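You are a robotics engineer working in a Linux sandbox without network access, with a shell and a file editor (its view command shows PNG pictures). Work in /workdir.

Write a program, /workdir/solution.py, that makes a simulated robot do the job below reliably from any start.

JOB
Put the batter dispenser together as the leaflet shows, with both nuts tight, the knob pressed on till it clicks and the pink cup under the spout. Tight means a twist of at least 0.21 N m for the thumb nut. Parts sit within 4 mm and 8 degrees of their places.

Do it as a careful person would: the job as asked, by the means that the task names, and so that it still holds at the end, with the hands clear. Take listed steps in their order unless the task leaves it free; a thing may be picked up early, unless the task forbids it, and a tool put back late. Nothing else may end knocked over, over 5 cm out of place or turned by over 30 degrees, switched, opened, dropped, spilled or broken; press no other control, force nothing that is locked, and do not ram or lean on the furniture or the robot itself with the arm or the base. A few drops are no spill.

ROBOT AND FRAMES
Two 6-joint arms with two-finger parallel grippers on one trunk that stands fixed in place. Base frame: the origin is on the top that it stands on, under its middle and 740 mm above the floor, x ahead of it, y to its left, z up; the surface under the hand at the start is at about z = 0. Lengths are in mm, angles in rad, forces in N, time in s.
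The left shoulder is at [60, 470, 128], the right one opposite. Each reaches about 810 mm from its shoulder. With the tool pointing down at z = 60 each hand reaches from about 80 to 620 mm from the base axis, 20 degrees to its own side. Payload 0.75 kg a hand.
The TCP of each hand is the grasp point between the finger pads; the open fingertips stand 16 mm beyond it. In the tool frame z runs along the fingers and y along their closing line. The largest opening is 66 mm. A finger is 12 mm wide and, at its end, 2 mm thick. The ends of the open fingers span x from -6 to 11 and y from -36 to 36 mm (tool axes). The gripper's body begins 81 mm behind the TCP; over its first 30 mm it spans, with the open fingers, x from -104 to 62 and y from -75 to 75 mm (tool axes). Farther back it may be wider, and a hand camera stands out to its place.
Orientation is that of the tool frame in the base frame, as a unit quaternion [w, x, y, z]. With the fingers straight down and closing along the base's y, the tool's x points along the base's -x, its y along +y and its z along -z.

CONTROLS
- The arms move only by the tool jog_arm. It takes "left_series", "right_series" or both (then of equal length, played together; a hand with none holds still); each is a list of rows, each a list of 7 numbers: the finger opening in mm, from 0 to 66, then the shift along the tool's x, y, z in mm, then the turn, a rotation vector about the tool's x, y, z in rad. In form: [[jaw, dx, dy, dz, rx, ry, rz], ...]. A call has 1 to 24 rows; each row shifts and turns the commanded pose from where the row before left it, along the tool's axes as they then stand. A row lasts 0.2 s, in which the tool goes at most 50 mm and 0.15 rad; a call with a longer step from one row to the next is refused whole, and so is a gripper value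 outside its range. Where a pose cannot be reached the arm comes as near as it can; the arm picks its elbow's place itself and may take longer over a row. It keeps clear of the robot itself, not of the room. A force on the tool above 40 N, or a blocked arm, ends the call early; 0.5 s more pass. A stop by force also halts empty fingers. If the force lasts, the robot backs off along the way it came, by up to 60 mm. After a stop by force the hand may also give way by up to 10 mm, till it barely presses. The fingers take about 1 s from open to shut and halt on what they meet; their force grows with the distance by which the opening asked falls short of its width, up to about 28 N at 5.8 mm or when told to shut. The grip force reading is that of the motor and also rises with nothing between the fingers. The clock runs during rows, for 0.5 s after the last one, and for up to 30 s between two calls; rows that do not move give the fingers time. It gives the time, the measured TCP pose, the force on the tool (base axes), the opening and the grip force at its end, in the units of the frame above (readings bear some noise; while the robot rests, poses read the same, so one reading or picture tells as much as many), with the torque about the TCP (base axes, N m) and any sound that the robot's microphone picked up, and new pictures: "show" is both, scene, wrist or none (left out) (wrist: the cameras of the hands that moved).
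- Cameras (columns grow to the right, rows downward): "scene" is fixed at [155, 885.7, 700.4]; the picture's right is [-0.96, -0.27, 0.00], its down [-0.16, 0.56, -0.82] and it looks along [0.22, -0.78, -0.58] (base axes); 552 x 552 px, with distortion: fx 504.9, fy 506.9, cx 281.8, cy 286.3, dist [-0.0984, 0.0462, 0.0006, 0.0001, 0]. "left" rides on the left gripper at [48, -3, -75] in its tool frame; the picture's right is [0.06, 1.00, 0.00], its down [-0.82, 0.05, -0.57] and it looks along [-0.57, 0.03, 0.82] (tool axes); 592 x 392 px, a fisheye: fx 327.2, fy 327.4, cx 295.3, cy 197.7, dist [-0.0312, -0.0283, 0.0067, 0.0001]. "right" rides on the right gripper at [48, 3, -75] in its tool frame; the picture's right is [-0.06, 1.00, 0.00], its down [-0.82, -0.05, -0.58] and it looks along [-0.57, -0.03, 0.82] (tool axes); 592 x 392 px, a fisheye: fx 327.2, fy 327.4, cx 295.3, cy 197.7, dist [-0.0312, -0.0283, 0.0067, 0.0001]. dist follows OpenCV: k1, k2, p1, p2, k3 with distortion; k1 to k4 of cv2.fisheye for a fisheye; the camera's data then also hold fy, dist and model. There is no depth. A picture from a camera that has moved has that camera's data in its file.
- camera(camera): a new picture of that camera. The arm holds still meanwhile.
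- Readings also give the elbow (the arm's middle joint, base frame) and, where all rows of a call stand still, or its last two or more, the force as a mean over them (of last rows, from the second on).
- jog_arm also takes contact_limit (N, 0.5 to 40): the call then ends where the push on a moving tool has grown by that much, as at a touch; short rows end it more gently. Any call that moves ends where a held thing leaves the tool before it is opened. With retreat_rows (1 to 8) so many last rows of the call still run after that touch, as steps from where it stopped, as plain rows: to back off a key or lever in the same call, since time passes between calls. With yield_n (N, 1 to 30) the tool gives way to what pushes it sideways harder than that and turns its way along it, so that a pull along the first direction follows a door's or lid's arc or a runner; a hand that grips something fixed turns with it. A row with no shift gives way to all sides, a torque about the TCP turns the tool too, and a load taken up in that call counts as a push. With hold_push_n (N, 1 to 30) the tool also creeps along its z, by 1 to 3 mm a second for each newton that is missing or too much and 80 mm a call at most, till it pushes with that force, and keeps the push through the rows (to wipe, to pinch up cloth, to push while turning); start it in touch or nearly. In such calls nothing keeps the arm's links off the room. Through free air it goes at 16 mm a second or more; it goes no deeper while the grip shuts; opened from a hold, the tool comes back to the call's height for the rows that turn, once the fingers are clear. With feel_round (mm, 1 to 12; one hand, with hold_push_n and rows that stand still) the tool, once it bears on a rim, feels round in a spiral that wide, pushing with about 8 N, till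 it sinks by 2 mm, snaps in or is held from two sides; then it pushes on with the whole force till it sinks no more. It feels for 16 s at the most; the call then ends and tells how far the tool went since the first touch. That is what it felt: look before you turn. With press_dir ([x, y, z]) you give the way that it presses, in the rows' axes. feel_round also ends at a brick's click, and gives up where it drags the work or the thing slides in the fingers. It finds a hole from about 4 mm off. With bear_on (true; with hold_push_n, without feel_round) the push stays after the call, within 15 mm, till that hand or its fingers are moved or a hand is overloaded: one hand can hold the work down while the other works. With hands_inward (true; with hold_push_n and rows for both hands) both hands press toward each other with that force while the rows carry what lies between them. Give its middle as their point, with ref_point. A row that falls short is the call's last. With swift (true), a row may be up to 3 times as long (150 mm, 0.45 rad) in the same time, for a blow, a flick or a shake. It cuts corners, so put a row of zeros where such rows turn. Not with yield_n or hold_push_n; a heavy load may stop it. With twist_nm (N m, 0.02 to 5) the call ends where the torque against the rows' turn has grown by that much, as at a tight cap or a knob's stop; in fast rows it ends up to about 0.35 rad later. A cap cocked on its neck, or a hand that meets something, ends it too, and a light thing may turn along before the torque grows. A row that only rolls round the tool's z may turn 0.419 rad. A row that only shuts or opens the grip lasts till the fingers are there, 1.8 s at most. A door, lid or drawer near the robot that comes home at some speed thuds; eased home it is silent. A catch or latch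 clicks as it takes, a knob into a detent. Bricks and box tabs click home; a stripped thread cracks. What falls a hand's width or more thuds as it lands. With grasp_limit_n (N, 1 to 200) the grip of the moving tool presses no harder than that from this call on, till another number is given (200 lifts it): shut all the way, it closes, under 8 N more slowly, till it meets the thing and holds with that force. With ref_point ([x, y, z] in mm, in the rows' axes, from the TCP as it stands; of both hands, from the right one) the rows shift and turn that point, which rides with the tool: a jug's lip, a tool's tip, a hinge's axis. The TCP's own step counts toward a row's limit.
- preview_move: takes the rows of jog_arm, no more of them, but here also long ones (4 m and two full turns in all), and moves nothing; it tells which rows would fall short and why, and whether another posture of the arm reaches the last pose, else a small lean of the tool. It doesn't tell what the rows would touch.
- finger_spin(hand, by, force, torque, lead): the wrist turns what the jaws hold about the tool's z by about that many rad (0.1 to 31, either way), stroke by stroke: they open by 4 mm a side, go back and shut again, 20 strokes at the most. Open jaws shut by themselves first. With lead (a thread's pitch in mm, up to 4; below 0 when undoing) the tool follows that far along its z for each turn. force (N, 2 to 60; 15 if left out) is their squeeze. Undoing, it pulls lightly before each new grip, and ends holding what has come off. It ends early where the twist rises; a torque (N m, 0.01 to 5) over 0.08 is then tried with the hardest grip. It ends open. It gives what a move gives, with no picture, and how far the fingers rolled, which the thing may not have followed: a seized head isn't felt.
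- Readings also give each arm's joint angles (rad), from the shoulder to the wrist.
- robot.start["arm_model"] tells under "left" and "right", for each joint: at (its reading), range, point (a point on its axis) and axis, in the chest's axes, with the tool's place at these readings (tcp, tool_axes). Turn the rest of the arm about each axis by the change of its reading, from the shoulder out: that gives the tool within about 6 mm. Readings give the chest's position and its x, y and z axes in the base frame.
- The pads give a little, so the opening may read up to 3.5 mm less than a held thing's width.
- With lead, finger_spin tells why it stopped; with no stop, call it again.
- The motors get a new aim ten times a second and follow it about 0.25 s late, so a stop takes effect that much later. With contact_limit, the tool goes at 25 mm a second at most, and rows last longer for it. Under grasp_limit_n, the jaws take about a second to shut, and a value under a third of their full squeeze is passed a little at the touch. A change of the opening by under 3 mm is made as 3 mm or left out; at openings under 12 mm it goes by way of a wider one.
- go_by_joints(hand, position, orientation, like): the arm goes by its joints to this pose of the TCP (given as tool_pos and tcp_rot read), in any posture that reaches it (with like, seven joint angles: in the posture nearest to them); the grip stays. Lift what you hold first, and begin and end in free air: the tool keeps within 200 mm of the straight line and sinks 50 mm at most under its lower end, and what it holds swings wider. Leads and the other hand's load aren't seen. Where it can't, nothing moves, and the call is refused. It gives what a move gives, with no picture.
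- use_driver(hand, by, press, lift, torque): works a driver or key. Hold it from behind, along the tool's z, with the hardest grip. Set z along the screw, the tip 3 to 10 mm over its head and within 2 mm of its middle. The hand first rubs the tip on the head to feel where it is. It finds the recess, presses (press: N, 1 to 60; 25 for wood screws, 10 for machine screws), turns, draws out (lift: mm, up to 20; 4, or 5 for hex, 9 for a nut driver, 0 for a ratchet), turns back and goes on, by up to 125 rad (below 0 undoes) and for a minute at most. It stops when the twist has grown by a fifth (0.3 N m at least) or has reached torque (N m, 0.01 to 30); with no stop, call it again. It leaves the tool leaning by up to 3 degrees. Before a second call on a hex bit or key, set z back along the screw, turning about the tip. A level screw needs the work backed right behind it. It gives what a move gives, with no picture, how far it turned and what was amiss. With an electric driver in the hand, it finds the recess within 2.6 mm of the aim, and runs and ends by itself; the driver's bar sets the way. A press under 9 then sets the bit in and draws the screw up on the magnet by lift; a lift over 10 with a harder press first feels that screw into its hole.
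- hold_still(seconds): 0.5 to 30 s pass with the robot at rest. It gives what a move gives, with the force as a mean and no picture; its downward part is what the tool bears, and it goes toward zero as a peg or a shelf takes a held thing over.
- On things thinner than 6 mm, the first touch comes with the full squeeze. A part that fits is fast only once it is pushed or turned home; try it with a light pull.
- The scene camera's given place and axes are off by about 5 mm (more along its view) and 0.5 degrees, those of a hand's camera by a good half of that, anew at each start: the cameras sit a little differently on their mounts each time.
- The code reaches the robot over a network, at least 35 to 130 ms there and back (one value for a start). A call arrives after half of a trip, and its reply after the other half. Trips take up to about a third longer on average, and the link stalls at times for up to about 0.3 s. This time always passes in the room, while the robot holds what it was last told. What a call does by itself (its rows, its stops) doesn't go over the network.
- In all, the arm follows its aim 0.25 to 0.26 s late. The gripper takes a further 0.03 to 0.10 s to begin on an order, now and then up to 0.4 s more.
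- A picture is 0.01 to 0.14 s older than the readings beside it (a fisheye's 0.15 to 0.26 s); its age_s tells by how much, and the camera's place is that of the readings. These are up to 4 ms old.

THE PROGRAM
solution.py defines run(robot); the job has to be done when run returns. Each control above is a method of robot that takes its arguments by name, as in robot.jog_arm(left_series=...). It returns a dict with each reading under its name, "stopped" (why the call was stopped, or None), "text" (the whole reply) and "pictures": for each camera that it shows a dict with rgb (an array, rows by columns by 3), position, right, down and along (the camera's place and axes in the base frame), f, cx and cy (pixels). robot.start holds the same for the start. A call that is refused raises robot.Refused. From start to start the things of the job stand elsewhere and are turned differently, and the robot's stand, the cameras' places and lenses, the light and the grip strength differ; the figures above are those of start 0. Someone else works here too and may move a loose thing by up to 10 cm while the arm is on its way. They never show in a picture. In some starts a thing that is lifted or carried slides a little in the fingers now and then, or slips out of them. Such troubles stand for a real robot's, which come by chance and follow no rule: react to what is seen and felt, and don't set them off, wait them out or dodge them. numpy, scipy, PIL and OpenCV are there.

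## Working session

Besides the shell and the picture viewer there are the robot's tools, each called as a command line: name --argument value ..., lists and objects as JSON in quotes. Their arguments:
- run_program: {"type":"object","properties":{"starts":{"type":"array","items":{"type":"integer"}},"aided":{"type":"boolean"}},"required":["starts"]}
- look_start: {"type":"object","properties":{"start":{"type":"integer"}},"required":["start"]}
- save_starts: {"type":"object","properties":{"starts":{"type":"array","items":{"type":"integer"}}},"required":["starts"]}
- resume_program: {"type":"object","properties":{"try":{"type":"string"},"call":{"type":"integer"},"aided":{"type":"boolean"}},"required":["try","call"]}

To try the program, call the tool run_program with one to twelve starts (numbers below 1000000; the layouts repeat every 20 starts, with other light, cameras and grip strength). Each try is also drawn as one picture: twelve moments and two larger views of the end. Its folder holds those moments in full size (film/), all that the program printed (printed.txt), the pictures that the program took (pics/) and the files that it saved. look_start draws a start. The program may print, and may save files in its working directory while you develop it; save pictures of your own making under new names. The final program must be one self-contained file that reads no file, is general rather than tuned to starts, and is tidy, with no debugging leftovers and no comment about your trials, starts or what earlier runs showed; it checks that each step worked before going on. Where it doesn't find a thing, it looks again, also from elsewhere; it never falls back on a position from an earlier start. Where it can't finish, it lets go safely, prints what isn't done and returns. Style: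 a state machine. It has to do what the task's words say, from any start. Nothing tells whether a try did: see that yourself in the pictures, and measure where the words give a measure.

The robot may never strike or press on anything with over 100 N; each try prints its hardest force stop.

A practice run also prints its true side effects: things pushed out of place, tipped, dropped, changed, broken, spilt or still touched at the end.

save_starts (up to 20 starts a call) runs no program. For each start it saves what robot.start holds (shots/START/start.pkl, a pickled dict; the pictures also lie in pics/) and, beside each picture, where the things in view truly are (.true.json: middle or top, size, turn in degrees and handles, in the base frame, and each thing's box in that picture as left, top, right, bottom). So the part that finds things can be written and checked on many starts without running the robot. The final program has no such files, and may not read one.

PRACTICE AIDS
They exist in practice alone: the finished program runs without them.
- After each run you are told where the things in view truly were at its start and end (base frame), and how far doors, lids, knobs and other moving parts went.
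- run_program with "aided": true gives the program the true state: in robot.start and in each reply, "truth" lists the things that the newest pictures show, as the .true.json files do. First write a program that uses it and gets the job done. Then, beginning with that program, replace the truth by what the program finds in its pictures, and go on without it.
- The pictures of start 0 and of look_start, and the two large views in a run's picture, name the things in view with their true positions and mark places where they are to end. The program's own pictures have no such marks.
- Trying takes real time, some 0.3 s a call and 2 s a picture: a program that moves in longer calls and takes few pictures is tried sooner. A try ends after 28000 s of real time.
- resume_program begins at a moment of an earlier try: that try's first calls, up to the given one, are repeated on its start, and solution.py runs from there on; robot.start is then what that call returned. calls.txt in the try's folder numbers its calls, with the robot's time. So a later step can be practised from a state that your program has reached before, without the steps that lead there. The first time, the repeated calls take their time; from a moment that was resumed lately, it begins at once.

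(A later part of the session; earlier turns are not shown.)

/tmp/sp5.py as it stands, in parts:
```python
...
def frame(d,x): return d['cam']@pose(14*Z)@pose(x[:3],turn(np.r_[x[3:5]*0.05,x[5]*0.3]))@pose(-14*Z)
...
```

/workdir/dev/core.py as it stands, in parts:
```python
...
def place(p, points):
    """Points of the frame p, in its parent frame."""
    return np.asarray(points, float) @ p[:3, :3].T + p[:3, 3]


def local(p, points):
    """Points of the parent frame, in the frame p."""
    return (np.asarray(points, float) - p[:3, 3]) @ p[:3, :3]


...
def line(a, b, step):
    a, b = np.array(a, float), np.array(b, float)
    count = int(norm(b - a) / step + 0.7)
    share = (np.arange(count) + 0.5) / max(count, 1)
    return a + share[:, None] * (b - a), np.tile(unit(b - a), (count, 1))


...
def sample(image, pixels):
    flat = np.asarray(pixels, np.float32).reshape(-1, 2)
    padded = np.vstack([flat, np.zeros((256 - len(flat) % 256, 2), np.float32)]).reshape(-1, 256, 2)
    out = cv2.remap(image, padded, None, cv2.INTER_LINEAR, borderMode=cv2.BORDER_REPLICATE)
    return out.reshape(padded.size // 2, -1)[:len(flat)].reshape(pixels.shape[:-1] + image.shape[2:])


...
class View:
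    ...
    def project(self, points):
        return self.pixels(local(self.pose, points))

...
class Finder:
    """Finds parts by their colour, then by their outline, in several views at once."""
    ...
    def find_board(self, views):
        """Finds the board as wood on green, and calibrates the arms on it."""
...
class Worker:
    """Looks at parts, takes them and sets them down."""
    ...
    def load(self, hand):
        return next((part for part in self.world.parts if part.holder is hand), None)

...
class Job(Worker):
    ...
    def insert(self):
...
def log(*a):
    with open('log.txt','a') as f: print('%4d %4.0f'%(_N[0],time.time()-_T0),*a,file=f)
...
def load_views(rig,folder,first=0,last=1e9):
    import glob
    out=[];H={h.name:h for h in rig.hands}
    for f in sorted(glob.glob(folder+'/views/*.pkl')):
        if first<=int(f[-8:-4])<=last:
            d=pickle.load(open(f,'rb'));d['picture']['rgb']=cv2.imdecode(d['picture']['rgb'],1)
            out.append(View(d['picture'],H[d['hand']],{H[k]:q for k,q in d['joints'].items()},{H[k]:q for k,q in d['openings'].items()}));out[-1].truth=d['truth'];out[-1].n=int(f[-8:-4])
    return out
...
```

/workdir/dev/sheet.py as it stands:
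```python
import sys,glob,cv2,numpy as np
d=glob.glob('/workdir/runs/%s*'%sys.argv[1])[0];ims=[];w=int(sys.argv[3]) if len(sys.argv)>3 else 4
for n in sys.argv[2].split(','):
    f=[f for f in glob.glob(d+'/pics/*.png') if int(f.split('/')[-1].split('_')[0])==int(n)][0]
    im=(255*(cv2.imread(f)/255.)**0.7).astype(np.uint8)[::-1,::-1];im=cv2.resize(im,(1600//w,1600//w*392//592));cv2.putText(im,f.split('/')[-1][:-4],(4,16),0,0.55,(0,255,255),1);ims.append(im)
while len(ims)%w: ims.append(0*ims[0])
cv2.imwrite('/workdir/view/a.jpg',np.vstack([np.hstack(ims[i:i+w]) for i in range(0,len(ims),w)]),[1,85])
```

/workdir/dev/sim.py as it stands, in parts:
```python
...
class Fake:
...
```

```bash
cd /workdir; OMP_NUM_THREADS=1 python3 /tmp/b3.py | sed -n '1,10p;23,30p'; cat src/70_hand.py
```

```text
1055 right [-33.  13.] 177.0 0.0
1066 right [ 15. -11.] 187.0 0.0
1164 left [13. -9.] 181.0 0.0
1010 left [13. -8.] 200.0 0.0
1137 right [12. -9.] 237.0 0.13
1088 right [  9. -11.] 199.0 0.0
1185 left [  9. -11.] 192.0 0.0
19 right [12. -7.] 172.0 0.0
1019 left [11. -8.] 186.0 0.0
1018 left [10. -9.] 202.0 0.01
440 [ 1.7 -1.8] [4.1 4. ]
levels [('1169', 'l', np.float64(111.0)), ('1163', 'l', np.float64(124.0)), ('1104', 'l', np.float64(124.0)), ('1025', 'l', np.float64(130.0)), ('1131', 'l', np.float64(136.0)), ('1197', 'l', np.float64(138.0))] [('1008', 'r', np.float64(244.0), np.float64(0.13)), ('1113', 'l', np.float64(238.0), np.float64(0.14)), ('1137', 'r', np.float64(237.0), np.float64(0.13)), ('1110', 'l', np.float64(229.0), np.float64(0.14)), ('1199', 'r', np.float64(224.0), np.float64(0.01)), ('1042', 'l', np.float64(223.0), np.float64(0.07))]
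# -------------------------------------------------------------------------- the hands

SAG, SHOULDER_LAG = np.array([0, 46, 19, 100, 70, 0]) * 1e-3, 0.072
PLAY, PLAY_UNDER_LOAD = np.array([2, 4.6, 2, 3, 3, 4]) * 1e-3, np.array([0, 31, 10, 0, 0, 0]) * 1e-3
LEVERS, LEVEL_FIRST = np.array([450, 500, 400, 150, 220, 110.0]), np.array([1, 1, 0.4])


class Trouble(Exception):
    """A step did not work out and has to be tried anew."""


def travel(a, b):
    return norm((b - a) * LEVERS)


class Hand(Arm):
    """An arm with soft joints, whose command has to lead it by their sag and dead band."""

    def __init__(self, name, side):
        super().__init__(side)
        self.name, self.jaw, self.last_gape, self.drift = name, WIDEST, WIDEST, np.zeros(6)
        self.joints = self.command = self.opening = self.force = self.twist = None
        self.home = self.postures(pose((290, 380 * side, 330), facing(-0.37 * side, 0.2)))[0]

    def note(self, reply):
        angles = np.delete(reply[self.name + "_joint angles"], 2)
        rotation = Rotation.from_quat(np.roll(reply[self.name + "_tcp_rot"], -1)).as_matrix()
        self.joints = self.read_posture(angles, reply[self.name + "_tool_pos"], rotation, (0.1, 0.002))
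        self.opening, self.force = reply[self.name + "_opening"], np.array(reply[self.name + "_wrist_force"])
        self.twist = -rotation[:, 2] @ reply[self.name + "_ft_torque"]

    def now(self):
        return self.tool(self.joints)

    def shoulder(self):
        return self.base[:3, 3]

    def friction(self, joints):
        """Sag and half the dead band of each joint."""
        weight = place(self.tool(joints, False), -120 * Z)
        load = self.jacobian(joints, False).T @ np.r_[Z, np.cross(weight, Z)] / 1000
        return SAG * load, PLAY + PLAY_UNDER_LOAD * abs(load)

    def slack(self):
        """Where each command lies in its joint's dead band."""
        return self.command - self.joints - self.friction(self.joints)[0] - self.drift

    def strain(self, point):
        """How far the command of a point of the tool lies beyond what the dead bands explain."""
        slack, play = self.slack(), self.friction(self.joints)[1]
        motion = self.jacobian(self.joints) @ (slack - np.clip(slack, -play, play))
        return motion[:3] + np.cross(motion[3:], place(self.now(), point))

    def spare_lift(self):
        """How much higher the hand may be told to go before its shoulder lags too far."""
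        return (SHOULDER_LAG + self.command[1] - self.joints[1]) * norm((self.now()[:3, 3] - self.shoulder())[:2])

    def commands(self, path):
        """Two commands for each posture: one takes up the dead band, the next one moves."""
        out, command, here = [], self.command, self.joints
        for goal in path:
            sense = np.sign(goal - here) * (abs(goal - here) > 2e-4)
            (sag, play), (next_sag, next_play) = self.friction(here), self.friction(goal)
            ready = command + sense * np.maximum(0.8 * play - sense * (command - here - sag - self.drift), 0)
            command = ready + goal - here + next_sag - sag + sense * (next_play - play)
            out, here = out + [ready, command], goal
        return out

    def learn(self, step, before, free):
        """A joint that has just moved has its command at the edge of its dead band, or beyond it if something held the hand back."""
        sense, free = np.sign(step), free or (self.joints - before) @ (step * LEVERS ** 2) > 0.75 * norm(step * LEVERS) ** 2
        beyond = sense * self.slack() - self.friction(self.joints)[1]
        self.drift += np.clip(sense * (self.joints - before) / 0.009, 0, 0.85) * sense * (beyond if free else beyond.clip(max=0))

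    def recall_command(self):
        """A large drift after a free move is no friction: the robot's command is not where it was taken to be."""
        if norm(self.drift * LEVERS) > 25:
            self.command, self.drift = self.command - self.drift, np.zeros(6)

    def rows(self, commands):
        frames = self.tool(commands, False)
        steps = np.linalg.inv(frames[:-1]) @ frames[1:]
        return np.c_[np.full(len(steps), self.jaw), steps[:, :3, 3], turn_of(steps[:, :3, :3])]

    def path_through(self, tools):
        """Postures through some tool poses, which may lie a trifle beyond the stretched arm."""
        path = [self.joints]
        for tool in tools:
            stretch = place(tool, -TOOL * Z) - self.shoulder()
            path.append(self.posture_near(shifted(tool, -np.clip(norm(stretch) - STRETCHED, 0, 10) * unit(stretch)), path[-1]))
            if path[-1] is None or abs(path[-1] - path[-2]).max() > 1.2:
                raise Trouble("a pose is out of reach")
        return path[1:]

    def correction(self, tool, point, tilt, ease=0.3):
        """The posture that puts a point of the tool in its place. The wrist rests while the tilt is fine, the elbow
        while the point misses by less than ease without it, and no joint turns back through its dead band for a trifle."""
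        if norm(turn_of(tool[:3, :3] @ self.now()[:3, :3].T)) > tilt:
            return self.path_through([tool])[0]
        at, slope = place(self.now(), point), self.jacobian(self.joints)[:, :3]
        slope, miss = slope[:3] - skew(at) @ slope[3:], place(tool, point) - at
        step = np.r_[np.linalg.lstsq(slope[:, :2], miss, rcond=None)[0], 0]
        if norm(miss - slope @ step) > ease:
            step = np.linalg.solve(slope, miss)
        trifling = (norm(slope.T * LEVEL_FIRST) * abs(step) < 0.3) & (step * self.slack()[:3] < 0)
        return self.joints + np.r_[step * ~trifling, 0, 0, 0]


class Rig:
    """Moves the hands and takes the pictures."""

    def __init__(self, robot, world):
        self.robot, self.world, self.clicks = robot, world, 0
        self.hands = self.left, self.right = Hand("left", 1), Hand("right", -1)
        self.note(robot.start)
        for hand in self.hands:
            hand.command = hand.joints
            world.enter(hand, hand.SPREAD)

    def other(self, hand):
        return self.right if hand is self.left else self.left

    def note(self, reply):
        for hand in self.hands:
            hand.note(reply)

    def jog(self, series, **options):
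        try:
            reply = self.robot.jog_arm(**{hand.name + "_series": np.asarray(rows).tolist() for hand, rows in series.items()}, **options)
        except self.robot.Refused as refusal:
            raise Trouble("a move was refused: %s" % refusal) from None
        self.note(reply)
        self.clicks += any(line.startswith("heard") and ("snap" in line or "click" in line) for line in reply["text"].splitlines())
        return reply

    def postures(self):
        return {hand: hand.joints for hand in self.hands}

    def openings(self):
        return {hand: hand.opening for hand in self.hands}

    def picture(self, hand):
        picture = self.robot.camera(camera=hand.name)["pictures"][hand.name]
        tool = camera_pose(picture) @ inverse(hand.nominal_mount)
        hand.joints = hand.read_posture(hand.joints, tool[:3, 3], tool[:3, :3], (0.05, 0.0001))
        self.world.loosen(hand, hand.UNREST)
        return View(picture, hand, self.postures(), self.openings())

    def play(self, tracks, stride=35.0, rest=1, **options):
        """Runs the hands' commands through their tracks of joint commands, in step with each other."""
        dense = {hand: [hand.command] for hand in tracks}
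        for goals in zip(*tracks.values()):
            lines = {hand: np.linspace(dense[hand][-1], goal, 9) for hand, goal in zip(tracks, goals)}
            rows = np.vstack([hand.rows(commands) for hand, commands in lines.items()])
            count = int(8.5 * max(norm(rows[:, 1:4]).max() / stride, norm(rows[:, 4:]).max() / 0.12)) + 1
            for hand, commands in lines.items():
                dense[hand].extend(np.linspace(commands[0], commands[-1], count + 1)[1:])
        dense = {hand: np.array(commands + commands[-1:] * rest) for hand, commands in dense.items()}
        for first in range(0, max(map(len, dense.values())) - 1, 24):
            parts = {hand: commands[first:first + 25] for hand, commands in dense.items()}
            reply = self.jog({hand: hand.rows(part) for hand, part in parts.items()}, **options)
            for hand, part in parts.items():
                hand.command = hand.posture_near(hand.tool(part[-1], False), hand.joints, False, -1)
            if reply["stopped"] or any(travel(hand.command, hand.joints) > 120 for hand in tracks):
                self.resync(*tracks)
                raise Trouble("a move was stopped: %s" % reply["stopped"])

    def resync(self, *hands):
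        for hand in hands:
            hand.command, hand.drift = hand.joints, np.zeros(6)

    def move(self, paths, stride=35.0, free=True):
        """Takes the hands along their paths of postures, which have the same length."""
        before = {hand: ([hand.joints] + list(path))[-2] for hand, path in paths.items()}
        self.play({hand: hand.commands(path) for hand, path in paths.items()}, stride, 1 if stride > 14 else 2)
        for hand, path in paths.items():
            hand.learn(path[-1] - before[hand], before[hand], free)

    def settle(self, hand, tool, point=0 * Z, tolerance=0.8, tilt=0.02, tries=8):
        """Creeps up on a near pose, unless something holds the hand back; returns the distance that is left."""
        for left in range(tries, -1, -1):
            miss = norm((place(tool, point) - place(hand.now(), point)) * LEVEL_FIRST)
            leaning = norm(turn_of(tool[:3, :3] @ hand.now()[:3, :3].T)) > tilt
            log("     STRAIN", hand.strain(point), left, tries) if norm(hand.strain(point)) > 4.5 else None
            if not left or (miss < tolerance and not leaning) or (left < tries - 1 and norm(hand.strain(point)) > 7):
                return miss
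            self.move({hand: [hand.correction(tool, point, tilt if left > tries // 2 else 3 * tilt)]}, 12)

    def glide(self, hand, tool, stride=15.0):
        """Goes straight to a near pose."""
        start = hand.now()
        count = int(norm(tool[:3, 3] - start[:3, 3]) / 40) + 1
        self.move({hand: hand.path_through(blend(start, tool, (i + 1) / count) for i in range(count))}, stride)

    def relax(self, *hands):
        """Sets each command to the middle of its dead band, so that the hands give way evenly."""
        self.play({hand: [hand.command - hand.slack()] for hand in hands}, 12)

    def roll(self, hand, angle):
        """Turns the last joint alone, clockwise as the hand sees it."""
        count = int(abs(angle) / 0.35) + 1
        reply = self.jog({hand: [[hand.jaw, 0, 0, 0, 0, 0, angle / count]] * count + [[hand.jaw, 0, 0, 0, 0, 0, 0]] * 2})
        hand.command = hand.command - np.eye(6)[5] * hand.side * angle
        if reply["stopped"]:
            self.resync(hand)
            raise Trouble("a turn was stopped: %s" % reply["stopped"])

    def push(self, hand, force, rows, **options):
        """Presses straight down with a force while so many rows pass."""
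        down = -hand.now()[2, :3]
        self.jog({hand: [[hand.jaw, 0, 0, 0, 0, 0, 0]] * rows}, hold_push_n=force, press_dir=down.tolist(), **options)
        self.resync(hand)

    def set_jaws(self, hands, opening, force=200):
        for hand in hands:
            hand.jaw, hand.last_gape = opening, hand.jaw or hand.last_gape
        self.play({hand: [hand.command] for hand in hands}, rest=6 if force < 20 else 4, grasp_limit_n=force)
```

```bash
cd /workdir; cat > /tmp/b5.py <<'EOF'
import sys;sys.path.insert(0,'/workdir/dev')
import os;os.chdir('/workdir/dev')
from sim import *
out=[]
for d in sorted(glob.glob('/workdir/shots/*')):
    if not os.path.exists(d+'/start.pkl'): continue
    s=pickle.load(open(d+'/start.pkl','rb'))
    for nm in ('left','right'):
        p=s['pictures'][nm];g=np.asarray(p['rgb']).astype(np.float32).mean(2)
        r=g-cv2.medianBlur(g,5);noise=1.48*np.median(abs(r[g>60]))
        a=cv2.GaussianBlur(g,(0,0),0.5);b=cv2.GaussianBlur(g,(0,0),2.5)
        gr=lambda x:np.hypot(cv2.Sobel(x,5,1,0),cv2.Sobel(x,5,0,1))
        m=gr(b)>np.percentile(gr(b),98);sharp=np.percentile(gr(a)[m],85)/np.percentile(gr(b)[m],85)
        out.append((d.split('/')[-1]+nm[0],noise,sharp,np.percentile(g,12),p['f'],p['cx'],p['cy'],p['dist'][0]))
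for k,nm in enumerate(('noise','sharp','black','f','cx','cy','k1'),1):
    o=sorted(out,key=lambda o:o[k]);print(nm,'med %.2f'%o[len(o)//2][k],[(x[0],round(float(x[k]),2)) for x in o[:4]+o[-4:]])
EOF
OMP_NUM_THREADS=1 python3 /tmp/b5.py; cat > /tmp/b6.py <<'EOF'
import sys;sys.path.insert(0,'/workdir/dev')
import os;os.chdir('/workdir/dev')
from sim import *
ims=[]
for run,a,b in (('048_start1038',600,680),('047_start204',0,0),('047_start202',0,0),('047_start205',0,0)):
    d='/workdir/runs/'+run
    if not a:
        n=[int(l.split()[0]) for l in open(d+'/log.txt') if 'STATE survey' in l];a,b=n[-2],n[-2]+56
    w=Worker(Fake(0));V=load_views(w.rig,d,a,b)[:20];F=Finder(w.world,w.board);F.find_board(V);print(run,len(V),w.board.frame[:3,3])
    xs,ys=np.arange(-600,600,3.),np.arange(-900,900,3.)
    G=place(w.board.frame,np.stack(np.meshgrid(xs,ys,[0.],indexing='ij'),-1)[:,:,0])
    S=[]
    for v in V:
        uv=v.project(G);ok=(sample(v.free,uv)>0.99)&(local(v.pose,G)[...,2]>0);c=sample(v.rgb.astype(np.float32),uv);c[~ok]=np.nan;S.append(c)
    im=np.nan_to_num(np.nanmedian(S,0)).astype(np.uint8)[::-1,::-1,::-1].copy()
    for k in range(0,600,33): cv2.line(im,(int(k/33*33.33),0),(int(k/33*33.33),400),(0,0,0),1)
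    for k in range(12): cv2.line(im,(0,int(k*33.33)),(600,int(k*33.33)),(0,0,0),1)
    cv2.circle(im,(300,200),3,(0,0,255),-1)
    ims.append(cv2.resize(im,None,fx=1.3,fy=1.3))
cv2.imwrite('/workdir/view/a.jpg',np.vstack([np.hstack(ims[:2]),np.hstack(ims[2:])]))
EOF
OMP_NUM_THREADS=1 python3 /tmp/b6.py 2>&1 | grep -v Warn; cat src/75_space.py | head -70
```

```text
noise med 0.99 [('1001l', 0.49), ('1001r', 0.49), ('1006r', 0.49), ('1008r', 0.49), ('1098r', 2.47), ('1158l', 2.47), ('1165l', 2.47), ('1184l', 2.47)]
sharp med 2.36 [('1049l', 1.81), ('1196l', 1.84), ('1055l', 1.89), ('1187l', 1.9), ('1172l', 2.79), ('1017r', 2.8), ('1014r', 2.83), ('1173r', 2.83)]
black med 22.33 [('1169l', 10.33), ('1163l', 12.33), ('1104l', 14.0), ('1142l', 14.33), ('1192l', 35.0), ('1008r', 36.33), ('1185r', 41.67), ('1007l', 44.33)]
f med 327.20 [('0l', 327.2), ('0r', 327.2), ('1l', 327.2), ('1r', 327.2), ('8l', 327.2), ('8r', 327.2), ('9l', 327.2), ('9r', 327.2)]
cx med 295.30 [('0l', 295.3), ('0r', 295.3), ('1l', 295.3), ('1r', 295.3), ('8l', 295.3), ('8r', 295.3), ('9l', 295.3), ('9r', 295.3)]
cy med 197.70 [('0l', 197.7), ('0r', 197.7), ('1l', 197.7), ('1r', 197.7), ('8l', 197.7), ('8r', 197.7), ('9l', 197.7), ('9r', 197.7)]
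k1 med -0.03 [('0l', -0.03), ('0r', -0.03), ('1l', -0.03), ('1r', -0.03), ('8l', -0.03), ('8r', -0.03), ('9l', -0.03), ('9r', -0.03)]
  im=np.nan_to_num(np.nanmedian(S,0)).astype(np.uint8)[::-1,::-1,::-1].copy()
048_start1038 20 [365. -24.  -0.]
047_start204 20 [368.7  23.1  -0. ]
047_start202 20 [367.6  79.2  -0. ]
047_start205 20 [317.5 -20.9  -0. ]
# ------------------------------------------------------------------------- free space

ROOMY, TALLEST, CEILING = 50.0, 215.0, 680.0
FIXTURES = [tube(0, radius, height, (x, y, 0)).skin(20) for x, y, radius, height in
            ((60, 470, 105, 25), (60, -470, 105, 25), (60, 470, 65, 120), (60, -470, 65, 120), (0, 0, 60, 90))]
FIXTURES.append(place(pose(70 * Z, turn(-0.33 * Y)), tube(0, 45, 700, 0 * Z).skin(25)))
BOX_EDGES = HAND_BODY[2].skin(20)


def ground(board, points, edge=0.0):
    """Height to keep above: the board, the bare table, or the clutter and the wall beyond it."""
    if board.frame is None:
        return np.where(abs(points[:, 1]) < 420, TALLEST, 90.0) * (points[:, 0] > 130)
    x, y, _ = local(board.frame, points).T
    on_board = (abs(x) < BOARD_HALF[0] + edge) & (abs(y) < BOARD_HALF[1] + edge)
    return np.where(x > 380, CEILING, np.where(y < -420, 90.0, BOARD_TOP * on_board))


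def discomfort(joints):
    """Grows toward the joints' limits and the postures in which the arm moves badly."""
    ends = np.minimum(joints - JOINT_RANGE[:, 0], JOINT_RANGE[:, 1] - joints)
    near = np.r_[0.35 - ends, 0.75 - joints[2], joints[2] - 2.2, 0.6 - abs(joints[4])].clip(0)
    return 0.3 * abs(joints[3]) + 0.12 * abs(joints[5]) + 8 * near @ near


class Space:
    """What one arm, with its load, has to keep clear of."""

    def __init__(self, hand, board, obstacles, opening, load=None):
        self.hand, self.board, self.fingers = hand, board, finger_hulls(round(opening))
        points = np.vstack(FIXTURES + obstacles)
        self.points = points[points[:, 2] > ground(board, points, -2) + 1.5]
        sparse = self.points[::5]
        self.sparse = sparse[norm(sparse[:, :2] - hand.shoulder()[:2]) > 110]
        self.corners = np.vstack([hull.corners for hull in self.fingers + HAND_BODY])
        self.spare = np.where(self.corners[:, 2] < -60, 5.0, 0.0)
        self.load = None if load is None else cKDTree(load)
        if load is not None:
            self.corners = np.vstack([self.corners, load[::7]])
            self.spare = np.pad(self.spare, (0, len(load[::7])))
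        self.low, self.high = self.corners.min(0) - ROOMY, self.corners.max(0) + ROOMY

    def gap(self, joints):
        """The least clearance in this posture, up to ROOMY."""
        frames = self.hand.links(joints)
        shoulder, elbow, wrist = [frame[:3, 3] for frame in frames[1:4]]
        corners, box = place(frames[6], self.corners), place(frames[6], BOX_EDGES)
        gaps = [ROOMY, (corners[:, 2] - ground(self.board, corners) - self.spare).min(), CEILING - max(corners[:, 2].max(), elbow[2]),
                4 * (norm((wrist - shoulder)[:2]) - 138), 5 * (segment_gap(box, elbow, wrist).min() - 28),
                segment_gap(corners, shoulder, elbow).min() - LINK_RADII[0],
                segment_gap(self.sparse, shoulder, elbow).min() - LINK_RADII[0],
                segment_gap(self.sparse, elbow, wrist).min() - LINK_RADII[1]]
        near = local(frames[6], self.points)
        near = near[((near > self.low) & (near < self.high)).all(1)]
        if len(near) and min(gaps) > 0:
            gaps += [hull.gap(near).min() for hull in self.fingers] + [hull.gap(near).min() - 5 for hull in HAND_BODY]
            if self.load is not None:
                gaps.append(self.load.query(near, distance_upper_bound=ROOMY)[0].min() - 2)
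        return min(gaps)

    def along(self, tools, margins):
        """Postures through the tool poses that keep their margins, or None."""
        path, like = [], None
        for tool in tools:
            options = self.hand.postures(tool, margin=0.08)
            joints = min(options, key=discomfort if like is None else functools.partial(travel, like), default=None)
            if joints is None or joints[2] < 0.35 or abs(joints[4]) < 0.25 or (path and abs(joints - like).max() > 0.6):
                return None
            path, like = path + [joints], joints
        return path if all(self.gap(joints) > margin for joints, margin in zip(path, np.broadcast_to(margins, len(path)))) else None
```

View /workdir/view/a.jpg

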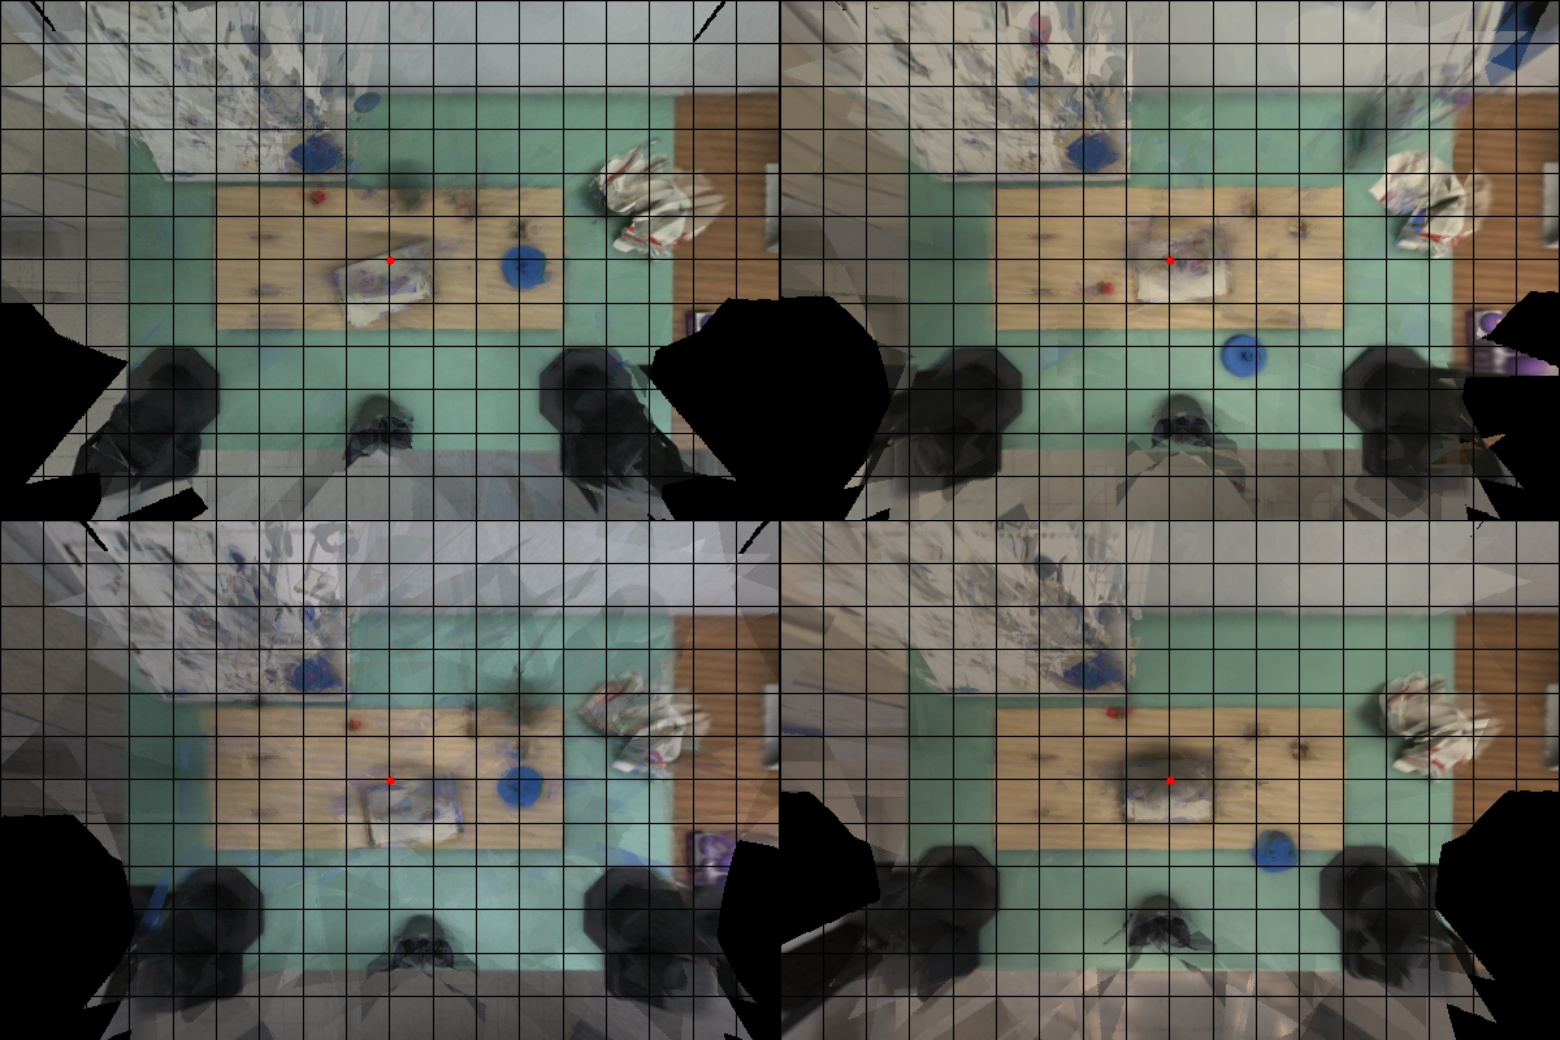

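```bash
cd /workdir; python3 dev/sm.py 048 1042 | sed -n '1,60p' | cut -c1-190; ls runs/048_start1042/pics | grep png | tr '\n' ' ' | cut -c1-900
```

```text
===== 048_start1042 layout 2  616  986 STATE recover the yoke on the posts
survey@0 
   32 177 site [288.8 41.4 12. ] [ 0. 0. -92.] deg 14 ['cup']
clear_site@32 put_by@51 
   67 212 site [289.2 25.2 12. ] [ 0. 0. -82.] deg 13 []
   110 262 TROUBLE the stand does not come along
survey@114 
   142 354 site [305.5 22.2 12. ] [ 0. -0. 99.2] deg 10 []
   185 408 carried [(array([-2.1, 1. , 0.3]), array([-0.7, -2. , 0.6]), 15.7), (array([-6. , 0.8, 0.3]), array([-1.5, -1.6, -3.8]), 15.9)]
survey@188 [260 cup] 
   283 526 <jog_arm> stopped in row 19 (left hand): the held thing left the tool; the commanded pose is now the measured one stopped in row 19 (left hand): the held thing le
   283 526 TROUBLE a move was stopped: stopped in row 19 (left hand): the held thing left the tool; the commanded pose is now the measured one
survey@287 
   345 611 TROUBLE the yoke is not in sight
survey@345 
   399 689 TROUBLE the yoke is not in sight
survey@399 
   455 766 TROUBLE the yoke is not in sight
survey@455 
   507 836 TROUBLE the yoke is not in sight
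survey@507 
   564 913 TROUBLE the yoke is not in sight
survey@564 
   616 986 TROUBLE the yoke is not in sight

000_left.png 000_right.png 000_scene.png 005_left.png 008_left.png 010_left.png 013_left.png 015_left.png 018_left.png 022_right.png 024_right.png 027_right.png 029_right.png 032_right.png 034_right.png 039_right.png 041_left.png 044_right.png 047_right.png 051_right.png 057_right.png 065_right.png 067_right.png 082_right.png 084_left.png 090_right.png 095_right.png 108_left.png 112_left.png 144_left.png 146_left.png 148_left.png 150_left.png 153_left.png 156_right.png 158_right.png 160_right.png 163_right.png 165_right.png 169_right.png 171_left.png 175_right.png 180_right.png 191_left.png 196_left.png 226_left.png 228_left.png 230_left.png 232_left.png 234_left.png 236_left.png 240_right.png 242_right.png 244_right.png 246_right.png 248_right.png 250_right.png 254_left.png 256_right.png 258_right.png 261_right.png 264_right.png 270_right.png 276_right.png 279_right.png 280_left.png 284
```

```bash
cd /workdir; cat src/80_plans.py; sed -n '1,138p' src/30_parts.py | grep -v "^$" | sed -n '1,125p'
```

```text
# ------------------------------------------------------------------------------ plans

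APPROACH, HOVER, LIFT, STRAY = 45.0, 16.0, 40.0, 8.0
ANY_PITCH = (0, 15, 30, 45, 60, 75, 90, 105, 120, 135, 145)
LYING = dict(knob=[90], nut=[38, 90], cup=[78], funnel=[66], spring=[90])

# A hold is the tool's pose in the part's frame. Spin turns the part's goal about its axis.
Plan = collections.namedtuple("Plan", "cost hand grip hold spin", defaults=[np.eye(4)])


def hold_at(grip, pitch, side=1, heading=0.0):
    rotation = facing(heading, pitch)
    point = np.array(grip.point, float) * [1, side, 1]
    position = point - rotation @ [2 * abs(np.sin(pitch)), 0, grip.depth]
    lowest = place(pose(position, rotation), [(-3, 0, FINGERTIP), (8, 0, FINGERTIP)])[:, 2].min()
    return pose(position + Z * max(grip.low - lowest, 0) * (abs(pitch) < 1.3), rotation)


def holds(grip, pitches):
    signed = sorted({sign * pitch for pitch in pitches for sign in (1, -1)}, key=abs)
    return [(pitch * DEG, hold_at(grip, pitch * DEG, side)) for pitch in signed for side in ((1, -1) if grip.point[1] else (1,))]


def gape(grip):
    return min(WIDEST, grip.width + 24)


def release_gape(grip):
    return min(WIDEST, grip.width + 16)


def backed(tool, distance):
    return tool @ pose(-distance * Z)


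def righted(frame):
    """The frame spun about its z so that its y lies level."""
    level = frame[2, :3]
    return frame @ pose(0 * Z, turn(Z * np.arctan2(level[1], level[0])))


def ends(part, frame):
    """The frames that fit a part in this pose: either end of a lying spring can be its foot."""
    if part.name == "spring" and lean(frame) > 60 * DEG:
        return [frame, righted(turned(frame, turn(Z * np.pi), place(frame, part.middle)))]
    return [frame]


def resting(part, spot, rotation=np.eye(3)):
    """The pose in which a part with this rotation lies on a spot."""
    frame = pose(spot - rotation @ part.middle, rotation)
    return shifted(frame, Z * (spot[2] - place(frame, part.skin)[:, 2].min()))


class Planner:
    """Chooses grasps, routes and viewpoints from what the world model holds."""

    def __init__(self, rig, board):
        self.rig, self.world, self.board = rig, rig.world, board

    def skins(self, skip=()):
        return [place(part.pose_at(self.rig.postures()), part.skin) for part in self.world.parts if part not in skip]

    def space(self, hand, opening=None, skip=(), alone=False, extra=()):
        held = [part for part in self.world.parts if part.holder is hand]
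        obstacles, other = self.skins(held + list(skip)) + list(extra), self.rig.other(hand)
        if not alone:
            obstacles.append(arm_skin(other.links(other.joints), other.opening))
        load = place(held[0].frame, held[0].skin) if held and held[0] not in skip else None
        return Space(hand, self.board, obstacles, hand.opening if opening is None else opening, load)

    @staticmethod
    def best(space, options, margins):
        """Of (key, tool poses) options, the most comfortable one with room: (cost, key), or None."""
        ranked = []
        for key, tools in options:
            costs = [min(map(discomfort, space.hand.postures(tool, margin=0.08)), default=np.inf) for tool in (tools[0], tools[-1])]
            ranked.append((np.mean(costs), key, tools))
        found = []
        for cost, key, tools in sorted(ranked, key=lambda option: option[0]):
            if cost > min([total for total, _ in found], default=50):
                break
            path = space.along(tools, margins)
            if path:
                found.append((cost + 0.05 * max(12 - space.gap(path[0]), 0) + 0.1 * max(3 - space.gap(path[-1]), 0), key))
        return min(found, key=lambda option: option[0], default=None)

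    def pick_up(self, space, part, at, hold, most):
        """The best turn of a hold about the part's axis for taking it, raised by most at most: (cost, hold), or None."""
        for rise in np.linspace(0, most, 1 + int(np.ceil(most / 3))):
            options = []
            for spin in part.spins():
                tool = shifted(at @ spin @ hold, rise * Z)
                if tool[2, 2] < -0.15 and abs(tool[2, 1]) < 0.5 and space.hand.postures(shifted(tool, LIFT * Z)):
                    options.append((inverse(at) @ tool, [backed(tool, APPROACH), backed(tool, APPROACH / 2), tool]))
            found = self.best(space, options, (7, 2, 1.5))
            if found or not options:
                return found and (found[0] + 0.05 * rise, found[1])
        return None

    def set_down(self, space, part, mouth, seat, hold):
        """The best spin of a part's goal for bringing it there: (cost, spin), or None."""
        options = []
        for spin in part.spins():
            first, last = mouth @ spin @ hold, seat @ spin @ hold
            if last[2, 2] < 0.05 and abs(last[2, 1]) < 0.5:
                options.append((spin, [shifted(first, HOVER * Z), blend(first, last, 0.5), backed(last, APPROACH), last]))
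        return self.best(space, options, (6, 2, 7, 1.5))

    def picks(self, part, at, pitches=None):
        """The plans for taking a part from a pose, the best first; with no pitches given, those that are fit to mount it."""
        found = []
        for hand, (rank, grip) in itertools.product(self.rig.hands, enumerate(GRIPS[part.name])):
            space = self.space(hand, gape(grip), [part], True, [place(at, part.skin)])
            for pitch, hold in holds(grip, pitches or grip.pitches):
                pick = self.pick_up(space, part, at, hold, grip.rise)
                if pick:
                    found.append(Plan(pick[0] + 0.5 * pitch ** 2 + 0.3 * (pitch < 0) + rank, hand, grip, pick[1]))
        return sorted(found, key=lambda pick: pick.cost)

    def transfer(self, part, picks, mouth, seat):
        """The best of the picks for bringing a part to a seat, or None."""
        plans, spaces = [], functools.cache(lambda hand, grip: self.space(hand, release_gape(grip), [part], True, [place(seat, part.skin)]))
        for pick in picks:
            put = all(plan.cost > pick.cost for plan in plans) and self.set_down(spaces(pick.hand, pick.grip), part, mouth, seat, pick.hold)
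            if put:
                plans.append(pick._replace(cost=pick.cost + put[0], spin=put[1]))
        return min(plans, key=lambda plan: plan.cost, default=None)

    def putting_by(self, part, picks, rest):
        return self.transfer(part, picks[:8], shifted(rest, (LIFT - HOVER) * Z), rest)

    def free_spots(self, part, near, keep_off=()):
        """Places on the board, or on the table before it, that have room round them, the nearest first."""
        grid = np.array([(x, y, BOARD_TOP * (x > -BOARD_HALF[0])) for x in range(-275, 126, 25) for y in range(-325, 326, 25)])
        grid = place(self.board.frame, grid[abs(abs(grid[:, 0]) - BOARD_HALF[0]) > part.reach + 10 + 20 * (grid[:, 2] == 0)])
        points = np.vstack(self.skins([part, self.board]) + FIXTURES + list(keep_off)
                           + [place(self.board.frame, solid.skin(8)) for solid in self.board.solids[1:]])
        room = cKDTree(points[:, :2]).query(grid[:, :2])[0] - part.reach
        order = np.argsort(norm(grid - near) - 2 * np.minimum(room, 70))
        return grid[order][room[order] > 22]

    def relay(self, part, picks, near, onward, keep_off=()):
        """A plan and a pose for standing a part on the board such that onward(pose) holds, if possible all round that pose too; or None."""
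        fallback = None
        for spot in self.free_spots(part, near, keep_off)[:30] if picks else ():
            rest = resting(part, spot)
            plan = self.putting_by(part, picks, rest)
            if plan and onward(rest):
                if all(onward(shifted(rest, STRAY * way)) for way in (X, Y, -X, -Y)):
                    return plan, rest
                fallback = fallback or (plan, rest)
        return fallback

    def lay_down(self, part, picks, near, onward):
        """A plan and a pose for laying a part on its side, or a little short of that, such that onward(pose on its side) holds; or None."""
        spots = self.free_spots(part, near)[:30:3] if picks else ()
        for short, tilt, spot, heading in itertools.product((0, 10), LYING[part.name], spots, np.arange(0, 360, 30) * DEG):
            lying, rest = [resting(part, spot, turn(Z * heading) @ turn(Y * (tilt + more) * DEG)) for more in (0, short)]
            plan = self.putting_by(part, picks, rest)
            if plan and onward(lying):
                return plan, rest
        return None

    def clear_share(self, hand, eye, focus, parts, radius):
        """How much of the parts' outlines near the focus an eye would see."""
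        shares, postures = [], self.rig.postures()
        for part in parts:
            points = part.outline(part.pose_at(postures), eye, 0.02)[0]
            points = points[norm(points - focus) < radius]
            if len(points):
                shares.append(self.world.in_sight(hand, eye, points, part, postures, self.rig.openings()).mean())
        return (min(shares) + np.mean(shares)) / 2 if shares else 1.0

    def viewpoint(self, hand, focus, parts, avoid=(), distances=(165, 210, 280), slopes=(12, 25, 40, 60), radius=30.0):
        """A posture whose camera sees much of the parts near the focus, from a new side: (score, posture)."""
        space, options = self.space(hand, WIDEST), []
        for heading, slope, distance in itertools.product(np.arange(0, 360, 20) * DEG, slopes, distances):
            rotation = facing(heading, (55 - slope) * DEG)
            sight = rotation @ hand.mount[:3, 2]
            tool = pose(focus - distance * sight - rotation @ hand.mount[:3, 3], rotation)
            joints = min(hand.postures(tool, margin=0.1), key=discomfort, default=None)
            if joints is not None and joints[2] > 0.4 and abs(joints[4]) > 0.25:
                fresh = min([norm(np.cross(sight, unit(focus - eye))) for eye in avoid], default=1)
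                merit = (0.25 + fresh) * min(distances) / distance * np.exp(-0.15 * discomfort(joints) - 0.002 * abs(slope - slopes[1]))
                options.append((merit, joints, focus - distance * sight))
        found = []
        for merit, joints, eye in sorted(options, key=lambda option: -option[0]):
            if len(found) > 24 or merit < max([score for score, _ in found], default=0):
                break
            if space.gap(joints) > 30:
                found.append((merit * self.clear_share(hand, eye, focus, parts, radius), joints))
        return max(found, key=lambda option: option[0], default=(0, None))


# ---------------------------------------------------------------------------- parts
# A part's frame has its origin in the middle of its foot and z along its axis.
BOARD_HALF, BOARD_TOP = np.array([160.0, 400.0]), 12.0
PLATE_HALF, PLATE_TOP, POST_SPAN, POST_TOP, STUD_TOP = np.array([115.0, 65.0]), 25.0, 95.0, 160.0, 181.0
YOKE_THICKNESS, FLANGE, FUNNEL_TOP, COLLAR_TOP, ROD_TOP, LID_SKIRT = 8.0, 95.5, 135.0, 102.0, 186.0, 7.5
LEAFLET_LEAN = 28.7 * DEG
SMALL = ("cup", "nut", "knob", "spring", "lid")
COLOURS = dict(leaflet="pale", stand="pale", yoke="blue", lid="blue", funnel="steel", rod="red", knob="red", cup="pink",
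               nut="black", spring="glint")
# The pads take a part at a point that lies depth beyond the TCP, with their tips above low, or by up to rise higher.
# They squeeze with force. To mount the part, they have to lean from its axis by one of the pitches (degrees).
Grip = collections.namedtuple("Grip", "point width depth low rise pitches force")
GRIPS = {
    "stand": [Grip((POST_SPAN, 0, 148), 16, 0, 100, 0, (25, 35, 45, 55, 65, 75), 200)],
    "cup": [Grip((0, 0, 26), 48, 3, 11, 4, (0, 15, 30, 45, 55), 8)],
    "yoke": [Grip((0, 52.8, 4), 14.4, 10, -2, 5, (0, 15, 30, 40), 200)],
    "nut": [Grip((0, 0, 11.5), 31, 8, 3.5, 7, (0,), 200)],
    "funnel": [Grip((0, 44.3, 133), 4, -3, 105, 0, (0, 15, 30, 40), 200), Grip((0, 0, 20), 17.8, 8, -50, 6, (), 200)],
    "rod": [Grip((0, 0, 168), 8, 2, 140, 13, (15, 30, 45, 60, 75, 90), 200)],
    "spring": [Grip((0, 0, 18), 14.6, 7, 7, 8, (20, 30, 40, 50, 60, 75, 90), 200), Grip((0, 0, 10), 14.6, 9, 0, 6, (50, 60, 75, 90), 200)],
    "lid": [Grip((0, 0, 22), 26, 8, 14.5, 0, (15, 25, 35, 45), 200)],
    "knob": [Grip((0, 0, 17), 30, 6, 7, 8, (0, 15, 25, 35, 45, 55), 200)],
}
def tube(bore, radius, height, at):
    return Lathe([(bore, 0), (radius, 0), (radius, height), (bore, height), (bore, 0)], at)
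def board_solids():
    holders = [tube(6.7, 16.6, 26.6, (100, -185, BOARD_TOP)), tube(9.3, 20, 27.8, (60, -300, BOARD_TOP)), tube(0, 3.7, 8, (-20, -185, BOARD_TOP))]
    strips = [Slab((4, 30, 6), (x, 286, BOARD_TOP + 6)) for x in (-77, 47)]
    return [Slab(np.r_[BOARD_HALF, BOARD_TOP / 2], BOARD_TOP / 2 * Z, 1)] + holders + strips
def leaflet_solids():
    prop = Hull([(x, y, z) for x, z in ((2, 2), (2, 294), (165, 90)) for y in (-208, 208)])
    return [Slab((0.5, 210, 148), (0.5, 0, 148)), prop]
def stand_solids():
    post = [(0, PLATE_TOP), (7.9, PLATE_TOP), (7.9, POST_TOP), (3.85, POST_TOP), (3.85, 179.5), (3, STUD_TOP), (0, STUD_TOP)]
    return [Slab((115, 65, 7.5), 17.5 * Z, 2), tube(21.6, 24.7, 7.5, PLATE_TOP * Z),
            Lathe(post, POST_SPAN * X, soft=(4,)), Lathe(post, -POST_SPAN * X, soft=(4,))]
def cup_solids():
    return [Lathe([(0, 0), (18.4, 0), (23.9, 28.7), (25.25, 29.5), (25, 30.5), (22.7, 30), (17.6, 1.4), (0, 1.4)], soft=(2, 3, 4))]
def yoke_solids():
    return [Lozenge(60, 16, POST_SPAN, 45.6, 4.45, YOKE_THICKNESS)]
def nut_solids():
    return [Lathe([(4.1, 0), (7.9, 0), (7.9, 6.2), (15.5, 6.2), (15.5, 17), (4, 17), (4.1, 0)])]
def funnel_solids():
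    return [Lathe([(6, 0), (8.9, 0), (8.9, 31), (45, 79.2), (45, FLANGE), (51, FLANGE), (51, 97.6), (45, 97.6), (45, 133.3), (46.25, 134.6),
                   (44.75, FUNNEL_TOP), (43.8, 134.7), (44, 79), (6, 31), (6, 0)], soft=(2, 3, 8, 9, 10, 12, 13))]
def rod_solids():
    return [Lathe([(0, 0), (3.9, 0), (3.9, 28.9), (8.55, 34.3), (8.55, 44.7), (3.9, 48.7), (3.9, 98.9), (8.85, 98.9),
                   (8.85, COLLAR_TOP), (3.9, COLLAR_TOP), (3.9, 183.8), (2.7, ROD_TOP), (0, ROD_TOP)], soft=(3, 4))]
def coil_solids(phase):
    """The spring as it is seen from very near."""
    turns = np.linspace(0, 7.5, 1000)
    angles = 2 * np.pi * turns + phase
    return [Wire(np.c_[6.8 * np.cos(angles), 6.8 * np.sin(angles), np.interp(turns, (0.6, 6.9), (0.88, 27.12))], 0.7)]
def spring_solids():
    wire = 0.65 * np.array([(np.cos(angle), np.sin(angle)) for angle in np.arange(9) * np.pi / 4])
    return [Lathe(wire + (6.7, height), soft=range(9)) for height in (1.35, 26.6)] + [Lathe([(7.35, 1.85), (7.35, 25.1)])]
def lid_solids():
    return [Lathe([(4.85, 0), (40.6, 0), (43, LID_SKIRT), (47, LID_SKIRT), (47, 11.5), (12.9, 11.5), (12.9, 29.6), (4.85, 29.6), (4.85, 0)])]
def knob_solids():
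    return [Lathe([(0, 16), (4.3, 16), (4.3, 0), (8.9, 0), (8.9, 12), (15, 12), (15, 21.9), (12, 25), (0, 25), (0, 16)], soft=(1,))]
SOLIDS = dict(board=board_solids, leaflet=leaflet_solids, stand=stand_solids, cup=cup_solids, yoke=yoke_solids, nut=nut_solids,
              funnel=funnel_solids, rod=rod_solids, spring=spring_solids, lid=lid_solids, knob=knob_solids)
# -------------------------------------------------------------- the robot's own shape
FINGERTIP, WIDEST, LINK_RADII = 16.0, 66.0, (50.0, 42.0)
HAND_BODY = [Hull.box((-27, 27), (-77, 77), (-112, -76)), Hull.box((25, 63), (-16, 16), (-100, -68)),
             Hull.box((-116, -25), (-28, 28), (-162, -95)), Hull.box((-37, 37), (-36, 36), (-235, -112))]
FINGER = [(-3, 0, FINGERTIP), (8, 0, FINGERTIP), (-3, 2.5, FINGERTIP), (8, 2.5, FINGERTIP),
          (-28, 4, -43), (24, 4, -43), (-28, 26, -43), (24, 26, -43), (-28, 4, -80), (28, 4, -80), (-28, 27, -80), (28, 27, -80)]
@functools.lru_cache(None)
def finger_hulls(opening):
    return [Hull([(x, side * (opening / 2 + y), z) for x, y, z in FINGER]) for side in (-1, 1)]
def segment_gap(points, a, b):
    share = np.clip((points - a) @ (b - a) / ((b - a) @ (b - a)), 0, 1)
    return norm(points - a - share[:, None] * (b - a))
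def arm_hides(frames, opening, points, eye):
    """Which of the points an arm with these link frames hides from the eye."""
    hidden = np.zeros(len(points), bool)
    for hull in finger_hulls(round(opening)) + HAND_BODY:
        hidden |= hull.hides(local(frames[6], points), local(frames[6], eye), 1.5)
    way, far = unit(points - eye), norm(points - eye)
    for a, b, radius in zip(frames[1:3], frames[2:4], LINK_RADII):
        knots = line(a[:3, 3], b[:3, 3], 30)[0] - eye
        along = way @ knots.T
        hidden |= ((norm(knots) ** 2 - along ** 2 < radius ** 2) & (along > 0) & (along < far[:, None])).any(1)
    return hidden
def arm_skin(frames, opening):
    """Points on an arm with these link frames."""
    points = [place(frames[6], hull.skin(12)) for hull in finger_hulls(round(opening)) + HAND_BODY]
    for a, b, radius in zip(frames[1:3], frames[2:4], LINK_RADII):
        way = b[:3, 3] - a[:3, 3]
        sleeve = Lathe([(0, -radius), (radius, -20), (radius, norm(way) + 20), (0, norm(way) + radius)])
        points.append(place(pose(a[:3, 3], swing(Z, way)), sleeve.skin(25)))
    return np.vstack(points)
```

```bash
cd /workdir; ls runs/048_start1042/pics | grep png | sed -n '68,112p' | tr '\n' ' '; python3 dev/sheet.py 048_start1042 $(ls runs/048_start1042/pics | grep png | sed -n '71,73p;76,78p;94,99p' | cut -d_ -f1 | sed 's/^0*//' | paste -sd,) 4; sed -n '/^ 283/,/^ 345/p' runs/048_start1042/log.txt | cut -c1-150 | grep -v "nut\|spring" | head -70
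```

```text
285_left.png 293_right.png 294_left.png 297_right.png 298_left.png 300_left.png 303_left.png 306_left.png 309_left.png 322_left.png 331_left.png 333_left.png 335_left.png 338_left.png 340_left.png 342_left.png 345_left.png 348_left.png 350_left.png 353_right.png 356_right.png 358_right.png 360_right.png 362_right.png 364_right.png 367_right.png 370_right.png 372_right.png 376_right.png 378_left.png 380_left.png 383_left.png 386_right.png 389_left.png 393_left.png 395_left.png 397_left.png 399_left.png 401_left.png 403_left.png 406_left.png 409_left.png 411_left.png 414_right.png 416_right.png  283  526   <jog_arm> stopped in row 19 (left hand): the held thing left the tool; the commanded pose is now the measured one stopped in row 19 (left 
 283  526 TROUBLE a move was stopped: stopped in row 19 (left hand): the held thing left the tool; the commanded pose is now the measured one 
 283  526 STATE recover the yoke on the posts
 287  529 STATE survey the yoke on the posts
 331  575    board [380.4  77.2  -0.1] [-0.  -0.   1.5] deg (np.float64(0.7716818399616675), 4174)
 331  577    follow stand 5 0.69 4273 [73. 46. 50. 61. 76. 81.  0. 70. 61. 82. 81. 66. 81. 99. 79.  0. 83. 38. 37. 59. 12. 32. 41. 31.  0. 45.  0. 54.
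 81. 87. 95. 96. 87.]
 331  581    follow stand 24 0.69 4275 [73. 49. 50. 62. 76. 81.  0. 69. 61. 80. 81. 66. 81. 99. 78.  0. 82. 42. 38. 54. 12. 35. 56. 32.  0. 44.  0. 56
 80. 87. 95. 96. 87.]
 335  593       yoke bonus 0.00 support 0.10 958 [339.7  24.3  40.8] tilt 1
 335  594       yoke bonus 0.00 support 0.21 778 [310.6  41.5  46. ] tilt 6
 335  594       yoke bonus 0.00 support 0.22 804 [310.7  41.2  46.4] tilt 5
 335  594       yoke bonus 0.00 support 0.21 776 [309.1  41.1  49.2] tilt 4
 335  594       yoke bonus 0.00 support 0.20 764 [311.1  41.2  46.2] tilt 5
 335  594       yoke bonus 0.00 support 0.17 725 [299.4  44.6  41.4] tilt 1
 335  594       yoke bonus 0.00 support 0.10 958 [339.7  24.3  40.8] tilt 1
 340  601       yoke bonus 0.00 support 0.04 855 [420.2 143.9  15.9] tilt 1
 340  602       yoke bonus 0.00 support 0.09 976 [407.7 131.6  15.2] tilt 3
 340  602       yoke bonus 0.00 support 0.09 932 [406.9 130.6  14.2] tilt 2
 340  602       yoke bonus 0.00 support 0.10 1040 [410.  143.9  23.3] tilt 2
 340  602       yoke bonus 0.00 support 0.13 1091 [421.6 113.2  32.5] tilt 7
 340  602       yoke bonus 0.00 support 0.09 1002 [407.1 130.1  16.2] tilt 0
 340  602       yoke bonus 0.00 support 0.04 855 [420.2 143.9  15.9] tilt 1
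 340  602 STATE next_step the yoke on the posts
 340  602 STATE search_guide the yoke on the posts
 345  610       yoke bonus 0.00 support 0.29 985 [302.2  19.5 176. ] tilt 2
```

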